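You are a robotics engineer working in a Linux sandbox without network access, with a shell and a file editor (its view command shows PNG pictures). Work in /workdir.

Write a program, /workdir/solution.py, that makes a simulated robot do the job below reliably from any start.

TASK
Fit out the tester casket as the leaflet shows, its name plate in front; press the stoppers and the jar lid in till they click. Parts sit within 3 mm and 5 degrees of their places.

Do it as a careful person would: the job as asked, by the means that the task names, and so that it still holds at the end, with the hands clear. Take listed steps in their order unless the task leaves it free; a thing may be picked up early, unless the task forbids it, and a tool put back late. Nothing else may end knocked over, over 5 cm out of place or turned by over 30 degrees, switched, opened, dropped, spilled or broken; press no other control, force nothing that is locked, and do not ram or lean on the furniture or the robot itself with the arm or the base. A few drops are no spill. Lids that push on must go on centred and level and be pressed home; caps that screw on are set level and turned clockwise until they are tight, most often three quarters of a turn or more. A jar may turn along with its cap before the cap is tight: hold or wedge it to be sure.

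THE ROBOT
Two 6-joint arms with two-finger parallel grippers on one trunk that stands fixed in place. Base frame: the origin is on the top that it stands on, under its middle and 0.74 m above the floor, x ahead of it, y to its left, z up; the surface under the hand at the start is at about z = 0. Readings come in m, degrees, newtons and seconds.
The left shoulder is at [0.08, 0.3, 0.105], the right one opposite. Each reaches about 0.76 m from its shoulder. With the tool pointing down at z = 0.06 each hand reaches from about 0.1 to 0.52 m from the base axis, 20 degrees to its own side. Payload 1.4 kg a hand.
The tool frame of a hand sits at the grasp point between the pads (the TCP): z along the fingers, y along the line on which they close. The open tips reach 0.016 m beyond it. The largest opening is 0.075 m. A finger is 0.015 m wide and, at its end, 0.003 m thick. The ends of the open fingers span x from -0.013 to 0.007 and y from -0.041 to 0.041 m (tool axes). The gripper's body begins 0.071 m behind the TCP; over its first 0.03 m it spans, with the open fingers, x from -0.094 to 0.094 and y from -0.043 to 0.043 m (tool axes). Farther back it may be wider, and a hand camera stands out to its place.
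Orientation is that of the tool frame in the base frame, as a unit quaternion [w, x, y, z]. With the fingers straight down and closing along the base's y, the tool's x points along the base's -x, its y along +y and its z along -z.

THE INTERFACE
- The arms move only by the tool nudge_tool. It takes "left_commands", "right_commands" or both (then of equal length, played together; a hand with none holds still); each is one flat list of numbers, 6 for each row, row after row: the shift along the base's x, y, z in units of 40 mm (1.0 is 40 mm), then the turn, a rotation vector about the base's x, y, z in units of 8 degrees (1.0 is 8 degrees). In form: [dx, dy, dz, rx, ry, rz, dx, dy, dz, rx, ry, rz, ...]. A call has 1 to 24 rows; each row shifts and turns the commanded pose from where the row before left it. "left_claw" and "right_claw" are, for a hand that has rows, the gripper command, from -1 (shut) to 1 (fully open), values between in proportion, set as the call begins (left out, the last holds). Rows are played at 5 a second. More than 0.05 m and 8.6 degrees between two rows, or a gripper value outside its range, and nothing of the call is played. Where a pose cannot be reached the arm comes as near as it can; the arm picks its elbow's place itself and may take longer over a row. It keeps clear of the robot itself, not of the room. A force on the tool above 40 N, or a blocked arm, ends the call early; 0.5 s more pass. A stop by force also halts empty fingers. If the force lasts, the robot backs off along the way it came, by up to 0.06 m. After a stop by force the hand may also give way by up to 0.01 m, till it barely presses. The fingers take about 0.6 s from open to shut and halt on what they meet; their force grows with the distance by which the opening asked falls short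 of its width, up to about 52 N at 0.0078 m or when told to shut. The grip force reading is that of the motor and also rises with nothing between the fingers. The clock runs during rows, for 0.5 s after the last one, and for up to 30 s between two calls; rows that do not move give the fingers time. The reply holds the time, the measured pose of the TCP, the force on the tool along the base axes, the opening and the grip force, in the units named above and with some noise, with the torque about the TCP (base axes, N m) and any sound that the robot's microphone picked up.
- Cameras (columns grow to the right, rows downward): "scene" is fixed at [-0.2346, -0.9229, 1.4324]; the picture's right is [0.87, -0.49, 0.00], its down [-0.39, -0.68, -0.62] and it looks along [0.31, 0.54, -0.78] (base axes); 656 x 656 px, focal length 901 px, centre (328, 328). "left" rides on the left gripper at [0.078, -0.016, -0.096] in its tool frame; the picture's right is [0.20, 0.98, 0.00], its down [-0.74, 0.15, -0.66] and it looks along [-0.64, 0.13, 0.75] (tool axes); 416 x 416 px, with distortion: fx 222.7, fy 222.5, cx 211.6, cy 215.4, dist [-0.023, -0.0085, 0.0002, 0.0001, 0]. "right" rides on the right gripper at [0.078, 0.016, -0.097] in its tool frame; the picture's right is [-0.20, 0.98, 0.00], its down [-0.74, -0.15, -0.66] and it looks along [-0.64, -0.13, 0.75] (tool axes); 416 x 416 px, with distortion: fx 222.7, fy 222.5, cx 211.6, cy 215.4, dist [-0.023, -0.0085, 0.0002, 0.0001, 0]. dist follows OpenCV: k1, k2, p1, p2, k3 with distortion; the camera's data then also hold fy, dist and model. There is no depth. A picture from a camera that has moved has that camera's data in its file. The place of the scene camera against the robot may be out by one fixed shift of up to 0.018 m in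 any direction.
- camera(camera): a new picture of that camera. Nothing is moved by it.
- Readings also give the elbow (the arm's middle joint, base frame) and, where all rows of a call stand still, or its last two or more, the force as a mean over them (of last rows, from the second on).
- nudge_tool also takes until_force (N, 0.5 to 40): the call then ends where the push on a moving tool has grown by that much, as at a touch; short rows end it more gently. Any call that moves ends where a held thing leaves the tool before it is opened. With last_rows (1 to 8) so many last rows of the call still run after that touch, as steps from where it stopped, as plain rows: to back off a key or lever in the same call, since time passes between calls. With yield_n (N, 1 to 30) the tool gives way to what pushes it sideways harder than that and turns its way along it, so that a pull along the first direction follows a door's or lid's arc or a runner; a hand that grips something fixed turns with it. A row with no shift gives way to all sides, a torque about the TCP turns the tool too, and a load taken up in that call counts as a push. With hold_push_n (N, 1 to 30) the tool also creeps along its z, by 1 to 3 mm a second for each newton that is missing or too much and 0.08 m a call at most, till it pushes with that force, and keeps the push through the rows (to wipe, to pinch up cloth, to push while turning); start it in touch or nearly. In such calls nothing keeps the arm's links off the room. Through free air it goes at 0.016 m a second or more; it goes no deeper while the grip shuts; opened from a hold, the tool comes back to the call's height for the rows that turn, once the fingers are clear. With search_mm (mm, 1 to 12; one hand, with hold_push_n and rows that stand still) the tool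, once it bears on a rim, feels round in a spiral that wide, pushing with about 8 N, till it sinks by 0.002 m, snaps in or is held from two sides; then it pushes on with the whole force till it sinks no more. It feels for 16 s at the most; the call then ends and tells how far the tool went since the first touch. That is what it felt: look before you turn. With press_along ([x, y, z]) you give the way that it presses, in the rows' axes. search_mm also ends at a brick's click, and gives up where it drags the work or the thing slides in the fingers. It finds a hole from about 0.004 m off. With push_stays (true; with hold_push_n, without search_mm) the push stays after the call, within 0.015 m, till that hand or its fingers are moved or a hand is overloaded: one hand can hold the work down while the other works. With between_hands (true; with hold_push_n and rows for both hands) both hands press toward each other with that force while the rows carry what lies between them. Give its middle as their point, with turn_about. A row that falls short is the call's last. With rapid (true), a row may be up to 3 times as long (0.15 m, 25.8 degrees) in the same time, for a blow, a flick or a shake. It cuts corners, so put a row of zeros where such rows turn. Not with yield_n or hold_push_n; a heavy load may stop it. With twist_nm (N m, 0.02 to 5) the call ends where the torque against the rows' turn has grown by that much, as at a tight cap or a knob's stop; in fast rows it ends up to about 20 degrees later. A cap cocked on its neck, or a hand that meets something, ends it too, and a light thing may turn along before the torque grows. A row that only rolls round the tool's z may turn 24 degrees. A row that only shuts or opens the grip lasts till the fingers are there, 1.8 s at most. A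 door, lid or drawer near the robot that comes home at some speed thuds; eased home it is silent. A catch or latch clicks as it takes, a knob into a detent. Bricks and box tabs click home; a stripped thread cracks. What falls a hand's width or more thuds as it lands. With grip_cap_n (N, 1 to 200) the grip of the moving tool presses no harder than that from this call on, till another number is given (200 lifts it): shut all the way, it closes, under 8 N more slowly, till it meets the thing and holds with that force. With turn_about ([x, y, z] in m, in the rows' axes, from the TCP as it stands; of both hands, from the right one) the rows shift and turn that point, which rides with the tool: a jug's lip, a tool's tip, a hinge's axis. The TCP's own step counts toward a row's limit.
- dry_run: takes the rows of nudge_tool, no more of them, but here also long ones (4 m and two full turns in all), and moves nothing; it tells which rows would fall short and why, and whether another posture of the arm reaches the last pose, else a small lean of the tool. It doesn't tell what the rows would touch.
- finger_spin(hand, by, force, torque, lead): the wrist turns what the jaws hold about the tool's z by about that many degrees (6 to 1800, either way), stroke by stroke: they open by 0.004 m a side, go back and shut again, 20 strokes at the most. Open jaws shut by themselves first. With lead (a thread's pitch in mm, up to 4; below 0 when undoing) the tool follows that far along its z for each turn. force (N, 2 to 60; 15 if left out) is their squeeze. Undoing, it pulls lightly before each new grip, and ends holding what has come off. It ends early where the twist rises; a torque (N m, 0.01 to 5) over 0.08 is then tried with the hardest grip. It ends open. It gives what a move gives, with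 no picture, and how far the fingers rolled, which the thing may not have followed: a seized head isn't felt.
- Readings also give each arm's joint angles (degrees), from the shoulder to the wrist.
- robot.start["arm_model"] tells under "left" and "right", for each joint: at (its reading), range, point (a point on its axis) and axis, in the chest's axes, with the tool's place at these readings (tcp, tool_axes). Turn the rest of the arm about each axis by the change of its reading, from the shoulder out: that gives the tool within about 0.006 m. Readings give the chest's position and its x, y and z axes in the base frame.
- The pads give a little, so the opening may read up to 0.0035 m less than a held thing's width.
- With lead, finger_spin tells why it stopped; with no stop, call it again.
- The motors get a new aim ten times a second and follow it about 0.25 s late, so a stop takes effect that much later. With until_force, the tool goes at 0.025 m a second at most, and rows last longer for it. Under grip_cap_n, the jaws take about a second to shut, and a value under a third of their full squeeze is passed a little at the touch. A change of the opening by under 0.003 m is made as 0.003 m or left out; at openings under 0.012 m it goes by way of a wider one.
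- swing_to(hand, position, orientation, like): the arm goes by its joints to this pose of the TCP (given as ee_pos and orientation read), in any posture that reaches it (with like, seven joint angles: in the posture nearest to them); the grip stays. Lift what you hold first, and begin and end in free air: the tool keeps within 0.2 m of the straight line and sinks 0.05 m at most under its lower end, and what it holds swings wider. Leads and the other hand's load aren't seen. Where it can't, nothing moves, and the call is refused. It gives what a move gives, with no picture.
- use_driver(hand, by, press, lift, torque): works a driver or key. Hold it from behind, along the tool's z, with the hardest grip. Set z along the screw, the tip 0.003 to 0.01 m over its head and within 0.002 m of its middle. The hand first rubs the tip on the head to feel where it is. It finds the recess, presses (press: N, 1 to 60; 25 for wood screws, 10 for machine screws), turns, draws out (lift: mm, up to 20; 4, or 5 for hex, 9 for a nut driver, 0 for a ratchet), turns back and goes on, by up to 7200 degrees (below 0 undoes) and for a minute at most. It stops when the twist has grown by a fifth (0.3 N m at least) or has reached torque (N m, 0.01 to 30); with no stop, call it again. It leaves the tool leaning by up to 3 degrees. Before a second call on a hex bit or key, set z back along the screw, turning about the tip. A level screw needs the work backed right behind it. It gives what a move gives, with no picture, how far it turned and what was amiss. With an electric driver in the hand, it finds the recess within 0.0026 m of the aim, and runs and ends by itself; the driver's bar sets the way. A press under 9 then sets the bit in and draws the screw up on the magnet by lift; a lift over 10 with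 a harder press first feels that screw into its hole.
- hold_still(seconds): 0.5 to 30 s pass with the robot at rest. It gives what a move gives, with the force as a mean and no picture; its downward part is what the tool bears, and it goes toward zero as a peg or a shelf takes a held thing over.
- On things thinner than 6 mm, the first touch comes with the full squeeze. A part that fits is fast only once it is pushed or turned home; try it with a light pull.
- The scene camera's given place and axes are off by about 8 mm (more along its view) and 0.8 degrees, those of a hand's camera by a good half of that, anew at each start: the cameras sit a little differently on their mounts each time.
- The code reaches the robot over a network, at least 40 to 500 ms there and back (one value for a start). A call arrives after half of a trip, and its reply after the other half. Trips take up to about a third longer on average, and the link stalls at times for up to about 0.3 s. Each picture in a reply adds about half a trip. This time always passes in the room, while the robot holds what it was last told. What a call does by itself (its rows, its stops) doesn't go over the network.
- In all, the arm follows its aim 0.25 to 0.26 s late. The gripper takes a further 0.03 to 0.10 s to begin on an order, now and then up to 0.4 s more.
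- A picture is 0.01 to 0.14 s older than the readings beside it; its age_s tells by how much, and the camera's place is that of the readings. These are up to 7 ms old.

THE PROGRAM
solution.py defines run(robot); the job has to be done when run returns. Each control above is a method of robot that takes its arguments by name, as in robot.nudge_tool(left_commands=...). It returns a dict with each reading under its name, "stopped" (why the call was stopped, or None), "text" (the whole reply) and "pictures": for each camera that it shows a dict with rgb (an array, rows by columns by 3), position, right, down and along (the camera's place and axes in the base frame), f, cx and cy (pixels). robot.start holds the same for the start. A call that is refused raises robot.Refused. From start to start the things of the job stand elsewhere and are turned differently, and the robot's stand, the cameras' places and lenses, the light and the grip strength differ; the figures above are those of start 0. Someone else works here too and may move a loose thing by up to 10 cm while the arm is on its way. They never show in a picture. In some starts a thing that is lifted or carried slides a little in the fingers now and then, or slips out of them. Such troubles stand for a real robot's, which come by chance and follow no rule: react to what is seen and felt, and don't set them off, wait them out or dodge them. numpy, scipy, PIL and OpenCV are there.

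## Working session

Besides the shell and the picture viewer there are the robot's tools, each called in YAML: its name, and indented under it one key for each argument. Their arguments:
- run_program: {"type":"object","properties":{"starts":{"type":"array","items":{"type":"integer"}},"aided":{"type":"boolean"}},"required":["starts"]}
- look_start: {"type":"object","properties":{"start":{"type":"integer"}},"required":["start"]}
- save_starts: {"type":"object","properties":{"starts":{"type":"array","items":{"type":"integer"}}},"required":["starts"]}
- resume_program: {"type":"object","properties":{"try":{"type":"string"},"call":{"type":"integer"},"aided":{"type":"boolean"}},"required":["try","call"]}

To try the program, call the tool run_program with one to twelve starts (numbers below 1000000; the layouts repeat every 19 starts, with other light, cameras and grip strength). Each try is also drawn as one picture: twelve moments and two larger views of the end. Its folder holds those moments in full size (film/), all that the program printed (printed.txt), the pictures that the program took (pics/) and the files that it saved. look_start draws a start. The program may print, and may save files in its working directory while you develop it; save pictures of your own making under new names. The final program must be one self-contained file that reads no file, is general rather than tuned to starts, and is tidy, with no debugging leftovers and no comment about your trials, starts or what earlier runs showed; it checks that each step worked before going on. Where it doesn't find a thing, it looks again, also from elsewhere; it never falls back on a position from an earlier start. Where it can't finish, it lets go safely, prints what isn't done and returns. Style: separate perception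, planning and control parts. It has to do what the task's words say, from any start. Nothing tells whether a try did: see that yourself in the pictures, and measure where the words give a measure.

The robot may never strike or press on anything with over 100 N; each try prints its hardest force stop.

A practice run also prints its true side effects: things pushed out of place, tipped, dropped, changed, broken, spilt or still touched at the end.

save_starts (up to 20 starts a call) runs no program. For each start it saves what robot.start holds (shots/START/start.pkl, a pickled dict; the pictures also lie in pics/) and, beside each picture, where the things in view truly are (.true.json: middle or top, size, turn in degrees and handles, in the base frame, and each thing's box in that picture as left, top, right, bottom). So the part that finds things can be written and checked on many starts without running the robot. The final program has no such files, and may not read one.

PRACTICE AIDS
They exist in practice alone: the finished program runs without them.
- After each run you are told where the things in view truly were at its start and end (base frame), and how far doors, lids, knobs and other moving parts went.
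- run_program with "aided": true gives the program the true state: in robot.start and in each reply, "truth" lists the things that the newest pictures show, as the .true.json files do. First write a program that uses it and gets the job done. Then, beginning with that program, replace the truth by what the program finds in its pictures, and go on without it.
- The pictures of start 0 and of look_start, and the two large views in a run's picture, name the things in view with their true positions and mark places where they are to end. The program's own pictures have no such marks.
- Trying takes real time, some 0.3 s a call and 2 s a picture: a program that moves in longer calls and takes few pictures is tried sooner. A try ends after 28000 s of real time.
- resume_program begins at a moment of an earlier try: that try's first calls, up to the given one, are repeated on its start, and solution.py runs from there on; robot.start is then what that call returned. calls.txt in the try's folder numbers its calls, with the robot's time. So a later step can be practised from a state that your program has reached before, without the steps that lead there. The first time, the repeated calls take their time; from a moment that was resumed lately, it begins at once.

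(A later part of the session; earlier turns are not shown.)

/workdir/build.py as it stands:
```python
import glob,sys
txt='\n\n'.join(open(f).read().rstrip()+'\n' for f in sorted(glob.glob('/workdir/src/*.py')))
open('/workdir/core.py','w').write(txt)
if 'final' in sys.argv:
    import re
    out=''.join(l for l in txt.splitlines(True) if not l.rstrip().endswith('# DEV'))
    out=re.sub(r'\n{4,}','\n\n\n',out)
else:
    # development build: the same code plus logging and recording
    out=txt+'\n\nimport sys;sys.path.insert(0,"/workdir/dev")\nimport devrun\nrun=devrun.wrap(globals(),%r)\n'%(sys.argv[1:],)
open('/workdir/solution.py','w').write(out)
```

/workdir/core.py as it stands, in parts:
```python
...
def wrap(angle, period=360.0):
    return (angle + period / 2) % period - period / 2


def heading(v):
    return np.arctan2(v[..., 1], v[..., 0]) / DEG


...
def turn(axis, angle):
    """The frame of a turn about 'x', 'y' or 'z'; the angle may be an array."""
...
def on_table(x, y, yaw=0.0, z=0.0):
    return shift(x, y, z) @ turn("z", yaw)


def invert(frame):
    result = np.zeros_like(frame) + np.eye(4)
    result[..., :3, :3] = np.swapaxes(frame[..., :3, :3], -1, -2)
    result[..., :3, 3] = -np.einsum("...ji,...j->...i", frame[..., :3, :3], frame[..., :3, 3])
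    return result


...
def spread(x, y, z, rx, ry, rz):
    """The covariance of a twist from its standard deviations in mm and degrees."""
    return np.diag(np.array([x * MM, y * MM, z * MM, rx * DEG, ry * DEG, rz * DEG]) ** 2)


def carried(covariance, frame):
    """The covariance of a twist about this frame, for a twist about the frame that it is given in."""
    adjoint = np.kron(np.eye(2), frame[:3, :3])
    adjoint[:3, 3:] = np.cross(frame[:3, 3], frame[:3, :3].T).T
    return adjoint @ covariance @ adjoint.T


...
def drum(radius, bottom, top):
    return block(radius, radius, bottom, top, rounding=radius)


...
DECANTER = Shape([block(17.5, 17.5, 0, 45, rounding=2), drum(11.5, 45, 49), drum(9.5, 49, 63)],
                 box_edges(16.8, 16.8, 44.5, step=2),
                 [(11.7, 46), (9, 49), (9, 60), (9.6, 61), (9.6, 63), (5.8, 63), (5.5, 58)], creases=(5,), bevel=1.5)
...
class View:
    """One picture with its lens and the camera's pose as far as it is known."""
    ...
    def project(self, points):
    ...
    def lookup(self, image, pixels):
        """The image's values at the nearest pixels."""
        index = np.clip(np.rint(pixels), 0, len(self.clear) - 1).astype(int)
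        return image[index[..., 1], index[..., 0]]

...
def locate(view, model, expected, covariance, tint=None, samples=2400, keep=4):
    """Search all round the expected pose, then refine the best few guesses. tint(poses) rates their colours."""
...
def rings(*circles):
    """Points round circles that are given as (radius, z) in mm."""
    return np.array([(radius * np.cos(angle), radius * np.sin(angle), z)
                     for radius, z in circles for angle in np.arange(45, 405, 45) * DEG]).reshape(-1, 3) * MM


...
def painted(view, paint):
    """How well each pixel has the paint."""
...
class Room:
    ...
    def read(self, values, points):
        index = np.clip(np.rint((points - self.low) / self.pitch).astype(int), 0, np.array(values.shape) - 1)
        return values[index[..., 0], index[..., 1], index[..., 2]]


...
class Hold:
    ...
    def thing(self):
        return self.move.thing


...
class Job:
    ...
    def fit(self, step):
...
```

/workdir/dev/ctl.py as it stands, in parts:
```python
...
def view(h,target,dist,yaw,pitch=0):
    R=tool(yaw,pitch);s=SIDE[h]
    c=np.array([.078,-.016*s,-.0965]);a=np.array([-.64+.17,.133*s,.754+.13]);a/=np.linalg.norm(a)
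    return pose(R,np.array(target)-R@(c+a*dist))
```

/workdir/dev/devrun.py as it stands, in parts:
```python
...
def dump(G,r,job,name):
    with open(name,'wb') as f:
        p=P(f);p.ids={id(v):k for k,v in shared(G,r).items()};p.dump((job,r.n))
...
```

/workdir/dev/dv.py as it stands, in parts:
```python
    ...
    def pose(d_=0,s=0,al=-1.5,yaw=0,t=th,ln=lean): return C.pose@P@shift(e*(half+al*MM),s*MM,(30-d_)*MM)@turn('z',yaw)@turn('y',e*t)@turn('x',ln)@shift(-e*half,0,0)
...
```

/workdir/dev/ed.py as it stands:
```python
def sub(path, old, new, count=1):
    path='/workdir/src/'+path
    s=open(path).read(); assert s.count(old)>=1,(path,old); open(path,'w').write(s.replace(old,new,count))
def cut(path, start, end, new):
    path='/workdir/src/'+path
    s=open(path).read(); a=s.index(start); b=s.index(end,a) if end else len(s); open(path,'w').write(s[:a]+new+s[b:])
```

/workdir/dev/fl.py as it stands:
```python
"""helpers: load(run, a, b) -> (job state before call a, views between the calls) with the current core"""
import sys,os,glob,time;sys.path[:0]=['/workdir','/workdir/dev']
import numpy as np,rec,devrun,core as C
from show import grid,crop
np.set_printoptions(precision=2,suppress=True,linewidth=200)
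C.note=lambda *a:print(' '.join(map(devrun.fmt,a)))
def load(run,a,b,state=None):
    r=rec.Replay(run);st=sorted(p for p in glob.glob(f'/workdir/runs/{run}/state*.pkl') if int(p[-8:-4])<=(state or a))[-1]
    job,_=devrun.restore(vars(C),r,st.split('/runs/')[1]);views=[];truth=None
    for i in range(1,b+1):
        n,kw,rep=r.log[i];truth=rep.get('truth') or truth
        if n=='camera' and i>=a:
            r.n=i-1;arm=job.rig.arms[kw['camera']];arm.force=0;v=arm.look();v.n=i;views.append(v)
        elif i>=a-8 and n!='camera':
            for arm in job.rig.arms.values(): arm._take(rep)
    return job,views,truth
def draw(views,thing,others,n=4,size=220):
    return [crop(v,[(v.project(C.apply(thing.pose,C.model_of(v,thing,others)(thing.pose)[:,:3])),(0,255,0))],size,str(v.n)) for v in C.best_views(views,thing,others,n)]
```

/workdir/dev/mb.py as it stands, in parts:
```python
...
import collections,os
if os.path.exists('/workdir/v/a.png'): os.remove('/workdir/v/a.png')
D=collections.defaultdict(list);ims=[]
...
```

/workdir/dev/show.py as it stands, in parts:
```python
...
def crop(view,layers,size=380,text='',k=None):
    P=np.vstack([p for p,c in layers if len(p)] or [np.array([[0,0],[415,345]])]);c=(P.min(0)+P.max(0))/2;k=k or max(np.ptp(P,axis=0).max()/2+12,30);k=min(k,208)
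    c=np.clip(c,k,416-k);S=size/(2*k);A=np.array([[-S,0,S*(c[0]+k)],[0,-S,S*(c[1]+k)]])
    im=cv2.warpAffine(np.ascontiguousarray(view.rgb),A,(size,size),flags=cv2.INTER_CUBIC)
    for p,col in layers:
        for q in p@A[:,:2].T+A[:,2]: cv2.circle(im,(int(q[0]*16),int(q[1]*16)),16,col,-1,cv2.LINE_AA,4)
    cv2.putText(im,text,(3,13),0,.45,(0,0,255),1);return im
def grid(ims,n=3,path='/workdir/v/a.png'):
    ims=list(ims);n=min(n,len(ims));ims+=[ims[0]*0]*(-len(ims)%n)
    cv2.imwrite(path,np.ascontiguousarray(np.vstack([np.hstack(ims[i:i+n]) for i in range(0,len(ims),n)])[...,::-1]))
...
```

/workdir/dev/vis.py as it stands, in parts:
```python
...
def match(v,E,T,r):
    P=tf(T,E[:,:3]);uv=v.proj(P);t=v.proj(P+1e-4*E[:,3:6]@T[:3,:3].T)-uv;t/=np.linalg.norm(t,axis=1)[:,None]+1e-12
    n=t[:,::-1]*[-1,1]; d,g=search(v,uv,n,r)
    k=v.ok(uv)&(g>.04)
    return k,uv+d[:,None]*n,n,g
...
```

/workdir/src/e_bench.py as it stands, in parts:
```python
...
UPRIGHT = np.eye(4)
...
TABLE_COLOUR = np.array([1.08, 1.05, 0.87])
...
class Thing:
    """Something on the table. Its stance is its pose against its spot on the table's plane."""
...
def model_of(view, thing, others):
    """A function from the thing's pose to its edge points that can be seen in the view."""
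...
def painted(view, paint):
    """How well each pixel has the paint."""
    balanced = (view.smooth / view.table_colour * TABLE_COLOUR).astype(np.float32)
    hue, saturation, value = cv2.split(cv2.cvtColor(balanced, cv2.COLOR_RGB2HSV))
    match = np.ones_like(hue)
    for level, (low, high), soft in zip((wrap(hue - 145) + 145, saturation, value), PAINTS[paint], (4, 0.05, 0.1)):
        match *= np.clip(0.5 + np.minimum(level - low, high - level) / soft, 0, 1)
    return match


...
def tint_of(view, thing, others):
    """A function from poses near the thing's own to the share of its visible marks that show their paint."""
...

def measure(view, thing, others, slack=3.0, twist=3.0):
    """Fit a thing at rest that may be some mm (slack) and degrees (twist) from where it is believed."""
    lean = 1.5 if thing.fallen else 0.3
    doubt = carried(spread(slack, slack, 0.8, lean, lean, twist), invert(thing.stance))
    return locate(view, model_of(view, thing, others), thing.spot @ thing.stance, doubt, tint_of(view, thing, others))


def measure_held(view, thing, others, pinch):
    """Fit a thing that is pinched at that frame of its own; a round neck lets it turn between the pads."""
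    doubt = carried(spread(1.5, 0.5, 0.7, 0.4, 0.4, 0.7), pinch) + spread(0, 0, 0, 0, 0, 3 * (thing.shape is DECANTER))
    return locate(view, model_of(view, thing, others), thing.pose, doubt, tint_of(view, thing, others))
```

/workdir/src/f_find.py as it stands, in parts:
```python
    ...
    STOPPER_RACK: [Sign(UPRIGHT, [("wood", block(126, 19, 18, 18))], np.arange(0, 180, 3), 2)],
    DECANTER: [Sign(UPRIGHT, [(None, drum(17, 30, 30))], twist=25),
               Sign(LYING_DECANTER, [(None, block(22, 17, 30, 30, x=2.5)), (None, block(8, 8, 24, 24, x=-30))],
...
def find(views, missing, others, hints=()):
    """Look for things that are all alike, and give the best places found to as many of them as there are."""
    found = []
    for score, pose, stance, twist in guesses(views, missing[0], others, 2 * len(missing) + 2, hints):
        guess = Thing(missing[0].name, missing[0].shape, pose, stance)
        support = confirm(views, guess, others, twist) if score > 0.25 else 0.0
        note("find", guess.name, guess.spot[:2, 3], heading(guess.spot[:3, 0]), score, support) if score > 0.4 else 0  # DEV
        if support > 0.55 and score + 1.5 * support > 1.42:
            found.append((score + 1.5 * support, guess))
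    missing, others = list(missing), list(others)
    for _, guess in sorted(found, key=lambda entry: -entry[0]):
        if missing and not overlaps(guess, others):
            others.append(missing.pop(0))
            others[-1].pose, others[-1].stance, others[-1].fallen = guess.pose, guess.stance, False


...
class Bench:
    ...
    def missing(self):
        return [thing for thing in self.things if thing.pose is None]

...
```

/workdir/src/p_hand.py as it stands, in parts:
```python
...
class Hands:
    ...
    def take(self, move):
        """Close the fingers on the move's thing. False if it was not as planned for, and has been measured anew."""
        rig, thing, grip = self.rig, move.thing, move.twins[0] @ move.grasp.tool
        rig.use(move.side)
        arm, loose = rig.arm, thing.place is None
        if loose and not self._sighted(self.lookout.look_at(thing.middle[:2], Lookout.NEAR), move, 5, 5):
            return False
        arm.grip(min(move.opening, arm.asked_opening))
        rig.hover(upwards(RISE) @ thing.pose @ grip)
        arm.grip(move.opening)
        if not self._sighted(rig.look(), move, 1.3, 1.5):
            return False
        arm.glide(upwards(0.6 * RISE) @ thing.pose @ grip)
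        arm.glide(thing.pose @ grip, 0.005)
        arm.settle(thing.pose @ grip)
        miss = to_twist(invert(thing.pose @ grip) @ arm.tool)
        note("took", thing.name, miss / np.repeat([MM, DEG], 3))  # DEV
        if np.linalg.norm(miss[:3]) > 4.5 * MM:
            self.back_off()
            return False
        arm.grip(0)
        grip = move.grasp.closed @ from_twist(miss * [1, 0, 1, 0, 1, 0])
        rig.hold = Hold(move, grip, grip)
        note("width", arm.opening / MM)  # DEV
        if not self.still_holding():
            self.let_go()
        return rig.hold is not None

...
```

```bash
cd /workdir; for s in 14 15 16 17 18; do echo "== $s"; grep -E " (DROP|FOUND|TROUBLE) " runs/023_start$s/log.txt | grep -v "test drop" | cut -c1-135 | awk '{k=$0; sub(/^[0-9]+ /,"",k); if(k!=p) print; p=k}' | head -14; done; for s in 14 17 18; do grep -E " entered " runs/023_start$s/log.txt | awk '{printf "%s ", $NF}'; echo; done
```

```text
== 14
422 DROP red decanter [0.303 0.152 0.099]
438 FOUND red decanter [0.406 0.151 0.018] [1.0 -0.0 0.0] False |T [0.405 0.151 0.018] -93 90
454 DROP red decanter [0.381 0.203 0.045]
471 FOUND red decanter [0.389 0.173 0.018] [0.2 -1.0 0.0] False |T [0.387 0.174 0.018] -164 90
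616 TROUBLE the left arm was stopped (stopped in row 8 (left hand): the held thing left the tool; the commanded pose is now the measure
630 FOUND purple decanter [0.302 0.045 0.018] [0.4 -0.9 0.0] False |T [0.301 0.045 0.018] 22 90
823 DROP stopper [0.172 0.091 0.119]
894 FOUND stopper [0.200 0.062 0.073] [0.179 0.701 0.690] True |T 
949 FOUND stopper [-0.069 0.092 0.009] [-1.0 -0.1 0.0] False |T 
1340 TROUBLE no way to carry the stopper
1425 DROP lid [0.238 -0.005 0.117]
1439 TROUBLE the lid of the jar has moved
1490 TROUBLE the lid of the jar did not click
1533 TROUBLE the lid of the jar has moved
== 15
291 DROP funnel [0.382 0.165 0.108]
317 FOUND funnel [0.395 0.271 0.015] [0.1 1.0 -0.3] True |T [0.394 0.271 0.010] -172 105
317 TROUBLE no way to carry the funnel
== 16
89 DROP green decanter [0.132 -0.100 0.030]
103 FOUND green decanter [0.141 -0.109 0.032] [0.0 0.0 1.0] False |T [0.140 -0.108 0.032] -17 0
363 DROP funnel [0.284 0.007 0.080]
390 FOUND funnel [0.398 0.074 0.011] [0.8 0.5 -0.3] True |T [0.397 0.073 0.010] -46 106
390 TROUBLE no way to carry the funnel
== 17
510 DROP red decanter [0.271 0.286 0.053]
525 FOUND red decanter [0.335 0.277 0.018] [0.8 -0.6 0.0] False |T [0.334 0.277 0.018] -126 90
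672 TROUBLE the white decanter did not go in
1129 DROP white decanter [0.243 0.087 0.105]
1146 FOUND white decanter [0.289 0.157 0.018] [-0.2 -1.0 0.0] False |T [0.289 0.157 0.018] -10 90
1193 FOUND white decanter [0.357 0.098 0.018] [0.5 0.9 0.0] False |T [0.357 0.097 0.018] 150 90
1490 DROP stopper [0.193 -0.080 0.076]
1506 FOUND stopper [0.225 -0.124 0.009] [0.3 0.9 0.0] False |T [0.188 -0.013 0.079] -75 1
1877 DROP lid [0.227 -0.056 0.105]
== 18
125 DROP stopper [0.196 -0.146 0.038]
139 FOUND stopper [0.197 -0.142 0.009] [0.3 1.0 0.0] False |T 
318 TROUBLE the divider did not go down
355 DROP funnel [0.303 0.089 0.054]
372 FOUND funnel [0.304 0.090 0.028] [0.0 0.0 1.0] False |T [0.302 0.089 0.028] 115 0
482 DROP green decanter [0.355 0.128 0.070]
498 FOUND green decanter [0.465 0.097 0.018] [0.655 0.756 0.000] False |T [0.463 0.096 0.018] 39 90
563 DROP green decanter [0.326 0.081 0.050]
579 FOUND green decanter [0.327 0.082 0.032] [0.0 0.0 1.0] False |T [0.325 0.081 0.032] 60 0
649 FOUND white decanter [0.285 0.294 0.032] [0.0 0.0 1.0] False |T [0.283 0.293 0.032] -31 0
683 FOUND white decanter [0.285 0.293 0.032] [0.0 0.0 1.0] False |T [0.283 0.293 0.032] -31 0
696 FOUND white decanter [0.285 0.294 0.032] [0.0 0.0 1.0] False |T [0.283 0.293 0.032] -31 0
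704 FOUND white decanter [0.285 0.293 0.032] [0.0 0.0 1.0] False |T [0.283 0.293 0.032] -31 0
717 FOUND white decanter [0.285 0.295 0.032] [0.0 0.0 1.0] False |T [0.283 0.293 0.032] -31 0
1.87 9.05 11.00 10.59 9.05 9.23 9.57 11.41 9.62 4.93 4.72 4.39 0.33 0.44 4.93 4.10 4.87 
2.56 8.96 10.57 2.06 10.09 10.90 9.97 0.36 1.09 0.96 1.14 0.83 1.48 0.94 0.94 1.36 0.73 1.21 1.14 1.11 0.84 0.86 0.93 1.40 1.31 1.14 0.77 1.02 1.11 1.25 1.08 0.91 0.84 1.02 1.02 1.01 1.16 1.36 0.82 1.70 1.03 0.95 1.09 1.21 0.93 1.21 0.45 0.74 1.31 0.92 0.74 1.35 0.96 0.90 0.68 1.72 1.03 1.29 0.71 1.25 1.00 0.98 1.25 0.43 1.14 1.13 0.93 1.18 0.30 1.34 1.12 1.24 1.02 1.13 0.95 1.23 0.62 1.05 1.14 10.60 9.72 10.27 4.74 5.01 3.87 0.66 4.29 5.33 4.17 
0.54 2.09 9.00 9.38 8.94 10.20 10.81 10.12 8.87 10.24 4.83 3.38 5.30 4.70 4.55 4.64 4.30 
```

```bash
cd /workdir && grep -E "white decanter" runs/023_start17/log.txt | awk '$1>=590 && $1<=1130' | grep -v TROUBLE | cut -c1-140 | head -24; echo; grep -E "white decanter" runs/023_start18/log.txt | awk '$1>=630 && $1<=740' | grep -v -E "FOUND|LOST" | cut -c1-140 | head -16
```

```text
605 STEP white decanter (t 1175 cpu 81)
605 plan white decanter left 0.21 True tilt 0.00 0.00 [0.363 0.295] [0.187 -0.010]
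608 measure white decanter 0.61 0.75 116 [18.4 -8.0 0.2] [0.0 0.2 -2.3] |T [0.383 0.286 0.032] -142 0
612 measure white decanter 0.51 0.61 160 [1.8 -0.0 0.1] [-0.053 -0.047 -0.117] |T [0.383 0.286 0.032] -142 0
618 took white decanter [-0.2 -0.5 0.8 0.2 0.0 0.2]
624 grip white decanter 0.49 0.34 97 [1.2 0.4 0.4 -0.2 -0.1 4.2] |T [0.183 -0.010 0.089] 145 1
677 grip white decanter 0.65 0.34 94 [1.3 0.4 0.5 -0.3 0.0 3.1] |T [0.187 -0.010 0.090] 141 2
725 grip white decanter 0.57 0.33 88 [-1.8 0.5 -0.1 -0.3 0.1 7.1] |T [0.186 -0.011 0.092] 142 2
774 grip white decanter 0.38 0.61 87 [1.0 0.0 0.3 0.1 0.1 3.0] |T [0.343 0.018 0.059] 18 3
776 set down white decanter [-1.1 1.5 1.1]
783 STEP white decanter (t 1454 cpu 87)
783 plan white decanter left 0.28 True tilt 0.00 0.00 [0.339 0.016] [0.185 -0.009]
785 measure white decanter 0.67 0.72 129 [3.4 2.7 -0.3] [0.0 0.0 5.5] |T [0.341 0.019 0.032] 22 0
789 measure white decanter 0.52 0.70 162 [-0.689 0.374 0.073] [-0.008 0.002 -0.565] |T [0.341 0.019 0.032] 22 0
794 took white decanter [-0.1 -0.1 -0.3 -0.1 -0.0 0.1]
801 grip white decanter 0.42 0.35 99 [-0.6 -0.1 0.0 0.1 0.0 -0.7] |T [0.186 -0.009 0.090] 137 1
853 grip white decanter 0.51 0.33 88 [-2.6 -0.3 -0.6 -0.1 -0.0 6.1] |T [0.187 -0.013 0.093] 139 2
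904 grip white decanter 0.53 0.32 120 [-0.3 0.7 -0.1 -0.0 -0.2 -0.2] |T [0.185 -0.010 0.091] 133 2
955 grip white decanter 0.35 0.57 93 [-0.3 -0.3 0.0 -0.0 0.0 3.9] |T [0.340 0.016 0.060] 20 2
957 set down white decanter [-2.1 1.2 -0.1]
964 STEP white decanter (t 1743 cpu 95)
964 plan white decanter left 0.25 True tilt 0.00 0.00 [0.338 0.016] [0.188 -0.010]
966 measure white decanter 0.60 0.69 129 [1.8 1.3 -0.5] [0.0 0.0 1.5] |T [0.339 0.017 0.032] 17 0
970 measure white decanter 0.58 0.74 161 [-0.574 0.390 0.102] [0.044 -0.010 -0.045] |T [0.339 0.017 0.032] 17 0

635 STEP white decanter (t 1224 cpu 81)
635 plan white decanter left 0.21 True tilt 0.00 0.00 [0.285 0.295] [0.188 -0.022]
638 measure white decanter 0.55 0.43 129 [-1.0 -0.6 0.1] [0.0 0.1 -6.2] |T [0.283 0.293 0.032] -31 0
642 measure white decanter 0.61 0.24 154 [0.1 -1.2 0.5] [-0.1 -0.0 3.2] |T [0.283 0.293 0.032] -31 0
649 find white decanter [-0.049 0.420] 0.00 0.65 0.06
649 find white decanter [0.285 0.294] -31.89 0.48 0.80
649 find white decanter [-0.058 0.417] 0.00 0.50 0.11
649 plan white decanter left 0.21 True tilt 0.00 0.00 [0.285 0.294] [0.188 -0.022]
651 measure white decanter 0.74 0.63 189 [-1.0 0.3 0.2] [-0.086 0.054 0.086] |T [0.283 0.293 0.032] -31 0
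655 measure white decanter 0.64 0.08 159 [-0.5 -0.9 0.2] [0.047 0.062 0.793] |T [0.283 0.293 0.032] -31 0
662 find white decanter [-0.052 0.420] 0.00 0.61 0.08
662 find white decanter [0.285 0.294] 56.84 0.60 0.82
662 find white decanter [-0.058 0.417] 0.00 0.50 0.08
662 plan white decanter left 0.21 True tilt 0.00 0.00 [0.285 0.294] [0.188 -0.022]
664 measure white decanter 0.75 0.70 189 [-0.790 0.266 0.287] [0.1 0.1 1.9] |T [0.283 0.293 0.032] -31 0
668 measure white decanter 0.64 0.18 157 [0.2 -1.0 0.1] [0.019 -0.034 0.370] |T [0.283 0.293 0.032] -31 0
```

```bash
cd /workdir && cat > /tmp/t3.py <<'EOF'
import sys;sys.path[:0]=['/workdir/dev']
from fl import *
import cv2
ims=[];im2=[]
for run,n in (('023_start18',651),('023_start18',655),('023_start17',785),('023_start17',789),('023_start17',624)):
    job,views,truth=load(run,n,n);v=views[0];t=[t for t in truth if 'white' in t['name']][0];p=v.project(np.array(t['centre']))
    ims.append(crop(v,[(p[None],(255,0,0))],220,str(n),k=70));w=C.painted(v,'white');v.rgb=np.repeat((w*255).astype(np.uint8)[...,None],3,2);im2.append(crop(v,[(p[None],(255,0,0))],220,'',k=70))
    bal=(v.smooth/v.table_colour*C.TABLE_COLOUR).astype(np.float32);hsv=cv2.cvtColor(bal,cv2.COLOR_RGB2HSV)
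    top=v.project(np.array(t['centre'])+C.rings((13.5,12)));print(n,v.table_colour,np.median(v.lookup(hsv,top),0),np.median(hsv[v.clear],0))
os.remove('/workdir/v/a.png');grid(ims+im2,5)
EOF
python3 /tmp/t3.py
```

```text
651 [149.04 128.12  97.35] [174.64   0.1    2.06] [50.24  0.21  1.57]
655 [149.04 128.12  97.35] [191.74   0.17   2.15] [56.26  0.2   1.74]
785 [134.22 125.66 107.31] [61.43  0.08  1.48] [52.08  0.2   1.15]
789 [134.22 125.66 107.31] [63.44  0.09  1.21] [51.82  0.2   1.04]
624 [134.22 125.66 107.31] [52.69  0.1   0.6 ] [51.79  0.19  0.95]
```

View /workdir/v/a.png

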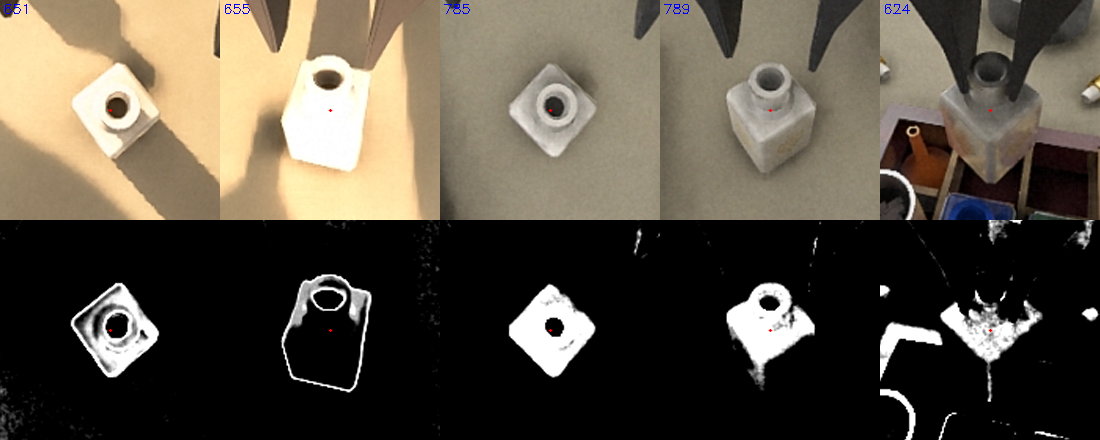

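```bash
cd /workdir && cat > /tmp/e9.py <<'EOF'
import sys; sys.path.insert(0,'/workdir/dev')
from ed import *
sub('e_bench.py','''    """How well each pixel has the paint."""
    balanced = (view.smooth / view.table_colour * TABLE_COLOUR).astype(np.float32)
''','''    """How well each pixel has the paint; what the light has burnt out counts as white."""
    balanced = (view.smooth / view.table_colour * TABLE_COLOUR).astype(np.float32)
    balanced[view.smooth.min(2) > 232] = 2.0
''')
EOF
python3 /tmp/e9.py; python3 build.py drop; sed -i 's/^def load(run,a,b,state=None):/import functools\nReplay=functools.lru_cache(1)(rec.Replay)\ndef load(run,a,b,state=None):/; s/    r=rec.Replay(run);st=/    r=Replay(run);st=/' dev/fl.py
cat > dev/yawdump.py <<'EOF'
import sys;sys.path[:0]=['/workdir/dev']
from fl import *
import pickle,re
out=[]
for d in sorted(glob.glob('/workdir/runs/02[123]_start*')):
    run=d.split('/')[-1];L=open(d+'/log.txt').read().splitlines()
    for i,l in enumerate(L):
        m=re.match(r'(\d+) plan (\w+ decanter)',l)
        if m and ('white' in l or 'yellow' in l or int(m[1])%3==0):
            for k,l2 in enumerate(L[i+1:i+3]):
                if ' measure '+m[2] in l2:
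                    n=int(l2.split()[0]);job,views,truth=load(run,n,n);t=[t for t in truth if m[2] in t['name']]
                    if t and t[0]['tilt']<3: v=views[0];out.append((run,n,k,m[2],t[0]['centre'],t[0]['yaw'],dict(rgb=v.rgb,clear=v.clear,pose=v.pose,focal=v.focal,centre=v.centre,distortion=v.distortion,table_colour=v.table_colour)))
pickle.dump(out,open('/workdir/bench/yaw.pk','wb'));print(len(out))
EOF
python3 dev/yawdump.py; cat > dev/yawb.py <<'EOF'
import sys;sys.path[:0]=['/workdir/dev']
from fl import *
import pickle
def mk(d):
    v=C.View(dict(rgb=d['rgb'],f=1,cx=0,cy=0,position=[0,0,0],right=[1,0,0],down=[0,1,0],along=[0,0,1]));vars(v).update(d);return v
data=pickle.load(open('/workdir/bench/yaw.pk','rb'))
if __name__=='__main__':
  res={0:[],1:[]}
  for run,n,k,name,c,yaw,d in data:
    v=mk(d);fits=[C.measure(v,C.Thing(name,C.DECANTER,C.on_table(c[0],c[1],yaw+o)),[],3,7) for o in (4,26,49,71)]
    err=[abs(C.wrap(C.heading(f.pose[:3,0])-yaw,90)) for f in fits];good=max([f.support for f,e in zip(fits,err) if e<5] or [0]);bad=max([f.support for f,e in zip(fits,err) if e>=5] or [0])
    res[k].append((good-bad,good,bad,fits[0].tint,err[0],name[:5],run[-7:],n))
  for k in res:
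    print(k,len(res[k]),'median',np.median([r[:5] for r in res[k]],0),'min tint',min(r[3] for r in res[k]))
    for r in sorted(res[k])[:5]: print('  ',' '.join(map(devrun.fmt,r)))
EOF
python3 dev/yawb.py
```

```text
93
0 48 median [0.26 0.81 0.56 0.9  0.53] min tint 0.3227628
   -0.80 0 0.80 0.92 5.46 yello start10 428
   -0.04 0.81 0.85 0.94 0.82 blue  start10 315
   -0.03 0.77 0.80 0.92 5.47 yello _start7 470
   0.00 0.73 0.73 0.91 4.40 white start17 1219
   0.01 0.57 0.57 0.87 0.50 white start18 638
1 45 median [0.25 0.81 0.58 0.85 0.53] min tint 0.41734
   0.02 0.68 0.66 0.78 0.77 red d _start6 78
   0.06 0.75 0.68 0.66 4.54 white start13 879
   0.09 0.79 0.70 0.76 0.10 white start17 970
   0.10 0.81 0.72 0.86 2.47 white start17 1223
   0.11 0.77 0.66 0.80 1.17 yello start10 432
```

```bash
cd /workdir && cat > /tmp/e10.py <<'EOF'
import sys; sys.path.insert(0,'/workdir/dev')
from ed import *
cut('e_bench.py','def measure(view','def measure_held','''def measure(view, thing, others, slack=3.0, twist=3.0):
    """Fit a thing at rest that may be some mm (slack) and degrees (twist) from where it is believed.

    A decanter's round neck fits however it is turned, so with 5 degrees of doubt or more all its turns are tried.
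    """
    lean = 1.5 if thing.fallen else 0.3
    doubt = carried(spread(slack, slack, 0.8, lean, lean, twist), invert(thing.stance))
    yaws = (0, 22.5, 45, -22.5) if thing.shape is DECANTER and thing.stance is UPRIGHT and twist >= 5 else (0,)
    model, tint = model_of(view, thing, others), tint_of(view, thing, others)
    fits = [locate(view, model, thing.spot @ turn("z", yaw) @ thing.stance, doubt, tint) for yaw in yaws]
    return max(fits, key=lambda fit: fit.merit + 0.04 * (fit is fits[0]))


''')
sub('f_find.py','drum(17, 30, 30))], twist=25)','drum(17, 30, 30))], twist=8)')
sub('f_find.py','''            others.append(missing.pop(0))
            others[-1].pose, others[-1].stance, others[-1].fallen = guess.pose, guess.stance, False
''','''            thing = missing.pop(0)
            thing.pose, thing.stance, thing.fallen = guess.pose, guess.stance, False
        others.append(guess)
''')
sub('p_hand.py','move, 5, 5):','move, 5, 6):')
EOF
python3 /tmp/e10.py; python3 build.py drop; awk '$1>=1425 && $1<=1546' runs/023_start14/log.txt | grep -v -E "measure (casket|stopper|funnel)" | cut -c1-120 | head -24;  awk '$1>=823 && $1<=1400' runs/023_start14/log.txt | grep -E "LOST|FOUND|plan|TROU| in " | cut -c1-110 | head -30; python3 dev/pics.py 023_start14 1427 1452 1 5 260
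```

```text
1425 DROP lid [0.238 -0.005 0.117]
1427 TROUBLE test drop
1431 measure lid 0.64 0.70 100 [2.7 0.8 -0.3] [-0.328 0.003 -0.002]
1431 in lid of the jar [-0.8 2.7 3.7]
1431 regrip left 0.59 0.00
1434 measure lid 0.49 0.61 100 [1.2 0.9 0.2] [0.090 -0.015 0.001]
1435 measure lid 0.45 0.61 100 [0.528 0.189 0.268] [0.075 -0.090 0.001]
1439 measure lid 0.60 0.50 101 [-0.652 0.274 0.273] [0.050 -0.230 0.001]
1439 TROUBLE the lid of the jar has moved
1444 measure lid 0.62 0.47 101 [-1.2 0.2 0.3] [0.072 0.035 -0.003]
1444 STEP lid of the jar (t 2505 cpu 244)
1444 regrip left 0.56 0.00
1449 measure lid 0.46 0.68 101 [2.4 -2.4 -0.8] [-0.183 0.284 0.000]
1450 measure lid 0.55 0.58 102 [0.535 0.044 0.672] [-0.012 0.059 0.000]
1450 TROUBLE the lid of the jar has moved
1456 measure lid 0.52 0.43 75 [-1.3 -1.6 -1.1] [0.043 0.317 0.002]
1456 STEP lid of the jar (t 2523 cpu 245)
1456 regrip left 0.60 0.00
1460 measure lid 0.46 0.65 102 [2.3 -0.8 -0.2] [-0.221 -0.084 0.001]
1461 measure lid 0.62 0.59 102 [2.9 1.4 0.0] [-0.186 -0.343 0.001]
1461 TROUBLE the lid of the jar has moved
1467 measure lid 0.57 0.48 88 [0.235 -0.480 -0.037] [0.150 0.254 -0.001]
1467 STEP lid of the jar (t 2536 cpu 247)
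1467 regrip left 0.59 0.00
825 TROUBLE test drop
825 TROUBLE test drop
828 LOST stopper [0.172 0.091 0.120]
894 FOUND stopper [0.200 0.062 0.073] [0.179 0.701 0.690] True |T 
897 plan stopper right 6.01 False tilt 90.00 0.00 [0.197 0.049] [0.358 -0.003]
914 plan stopper right 6.08 False tilt 90.00 0.00 [0.190 0.061] [0.358 -0.003]
931 plan stopper right 6.33 False tilt 90.00 0.00 [0.191 0.058] [0.358 -0.003]
938 LOST stopper [0.194 0.063 0.060]
949 FOUND stopper [-0.069 0.092 0.009] [-1.0 -0.1 0.0] False |T 
949 plan stopper left 4.86 False tilt 90.00 0.00 [-0.050 0.094] [0.238 0.252]
974 plan stopper left 2.74 True tilt 45.00 0.00 [0.235 0.252] [0.195 0.084]
1015 in stopper of the yellow decanter [-1.0 -1.4 6.4]
1035 in stopper of the yellow decanter [0.5 -1.9 0.8]
1035 plan stopper left 4.73 False tilt 90.00 0.00 [0.151 -0.101] [0.346 0.014]
1058 plan stopper left 2.56 True tilt 45.00 0.00 [0.346 0.016] [0.196 0.125]
1101 in stopper of the purple decanter [-1.7 -1.7 7.3]
1119 in stopper of the purple decanter [-0.0 -2.1 0.5]
1119 plan stopper right 4.19 False tilt 90.00 0.00 [0.234 -0.337] [0.249 -0.378]
1141 plan stopper right 2.16 True tilt 45.00 0.00 [0.248 -0.378] [0.238 0.043]
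1207 in stopper of the blue decanter [1.3 -0.5 6.5]
1227 in stopper of the blue decanter [2.1 -1.2 -0.8]
1227 plan stopper right 4.51 False tilt 90.00 0.00 [0.164 -0.145] [0.148 -0.138]
1251 plan stopper left 2.56 True tilt 45.00 0.00 [0.148 -0.138] [0.236 0.083]
1295 in stopper of the green decanter [0.5 -0.3 6.6]
1317 in stopper of the green decanter [1.5 1.5 -0.8]
1317 plan stopper left 5.49 False tilt 60.00 0.00 [0.132 0.068] [0.114 0.063]
1340 TROUBLE no way to carry the stopper
1346 plan stopper left 2.59 True tilt 45.00 0.00 [0.114 0.067] [0.237 0.126]
1385 in stopper of the red decanter [0.8 1.5 6.8]
```

View /workdir/v/a.png

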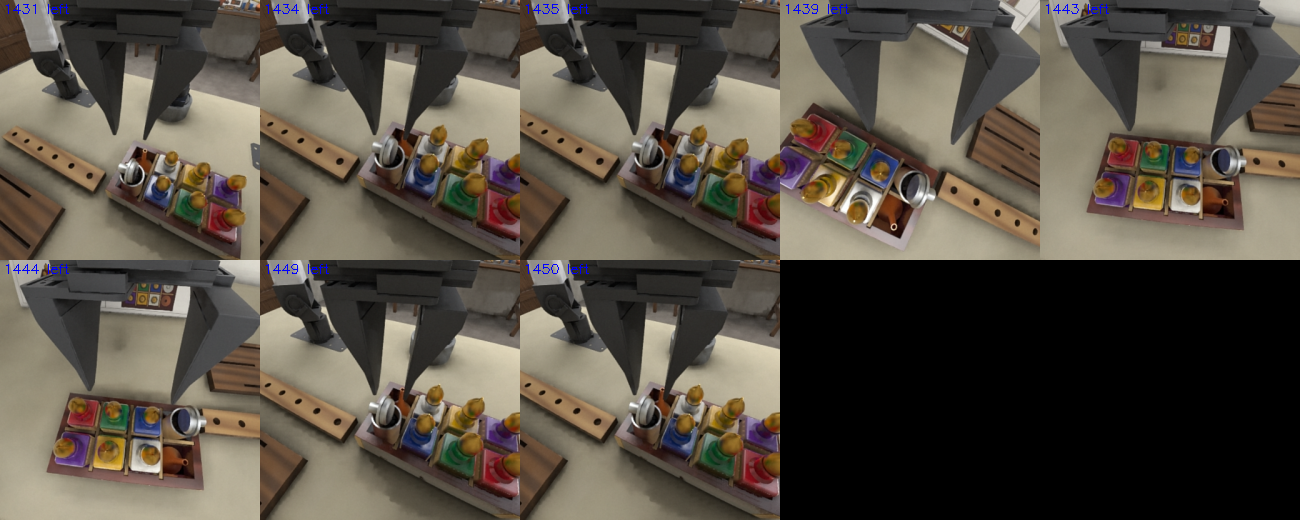

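```bash
cd /workdir && wc -l src/* && cat build.py
```

```text
   195 src/a_base.py
   175 src/b_shapes.py
   184 src/c_vision.py
   124 src/d_calib.py
   147 src/e_bench.py
   234 src/f_find.py
   110 src/f_lost.py
   132 src/g_plan.py
   264 src/h_grasp.py
   151 src/m_arm.py
   293 src/n_rig.py
   271 src/p_hand.py
   237 src/q_job.py
  2517 total
import glob,sys
txt='\n\n'.join(open(f).read().rstrip()+'\n' for f in sorted(glob.glob('/workdir/src/*.py')))
open('/workdir/core.py','w').write(txt)
if 'final' in sys.argv:
    import re
    out=''.join(l for l in txt.splitlines(True) if not l.rstrip().endswith('# DEV'))
    out=re.sub(r'\n{4,}','\n\n\n',out)
else:
    # development build: the same code plus logging and recording
    out=txt+'\n\nimport sys;sys.path.insert(0,"/workdir/dev")\nimport devrun\nrun=devrun.wrap(globals(),%r)\n'%(sys.argv[1:],)
open('/workdir/solution.py','w').write(out)
```

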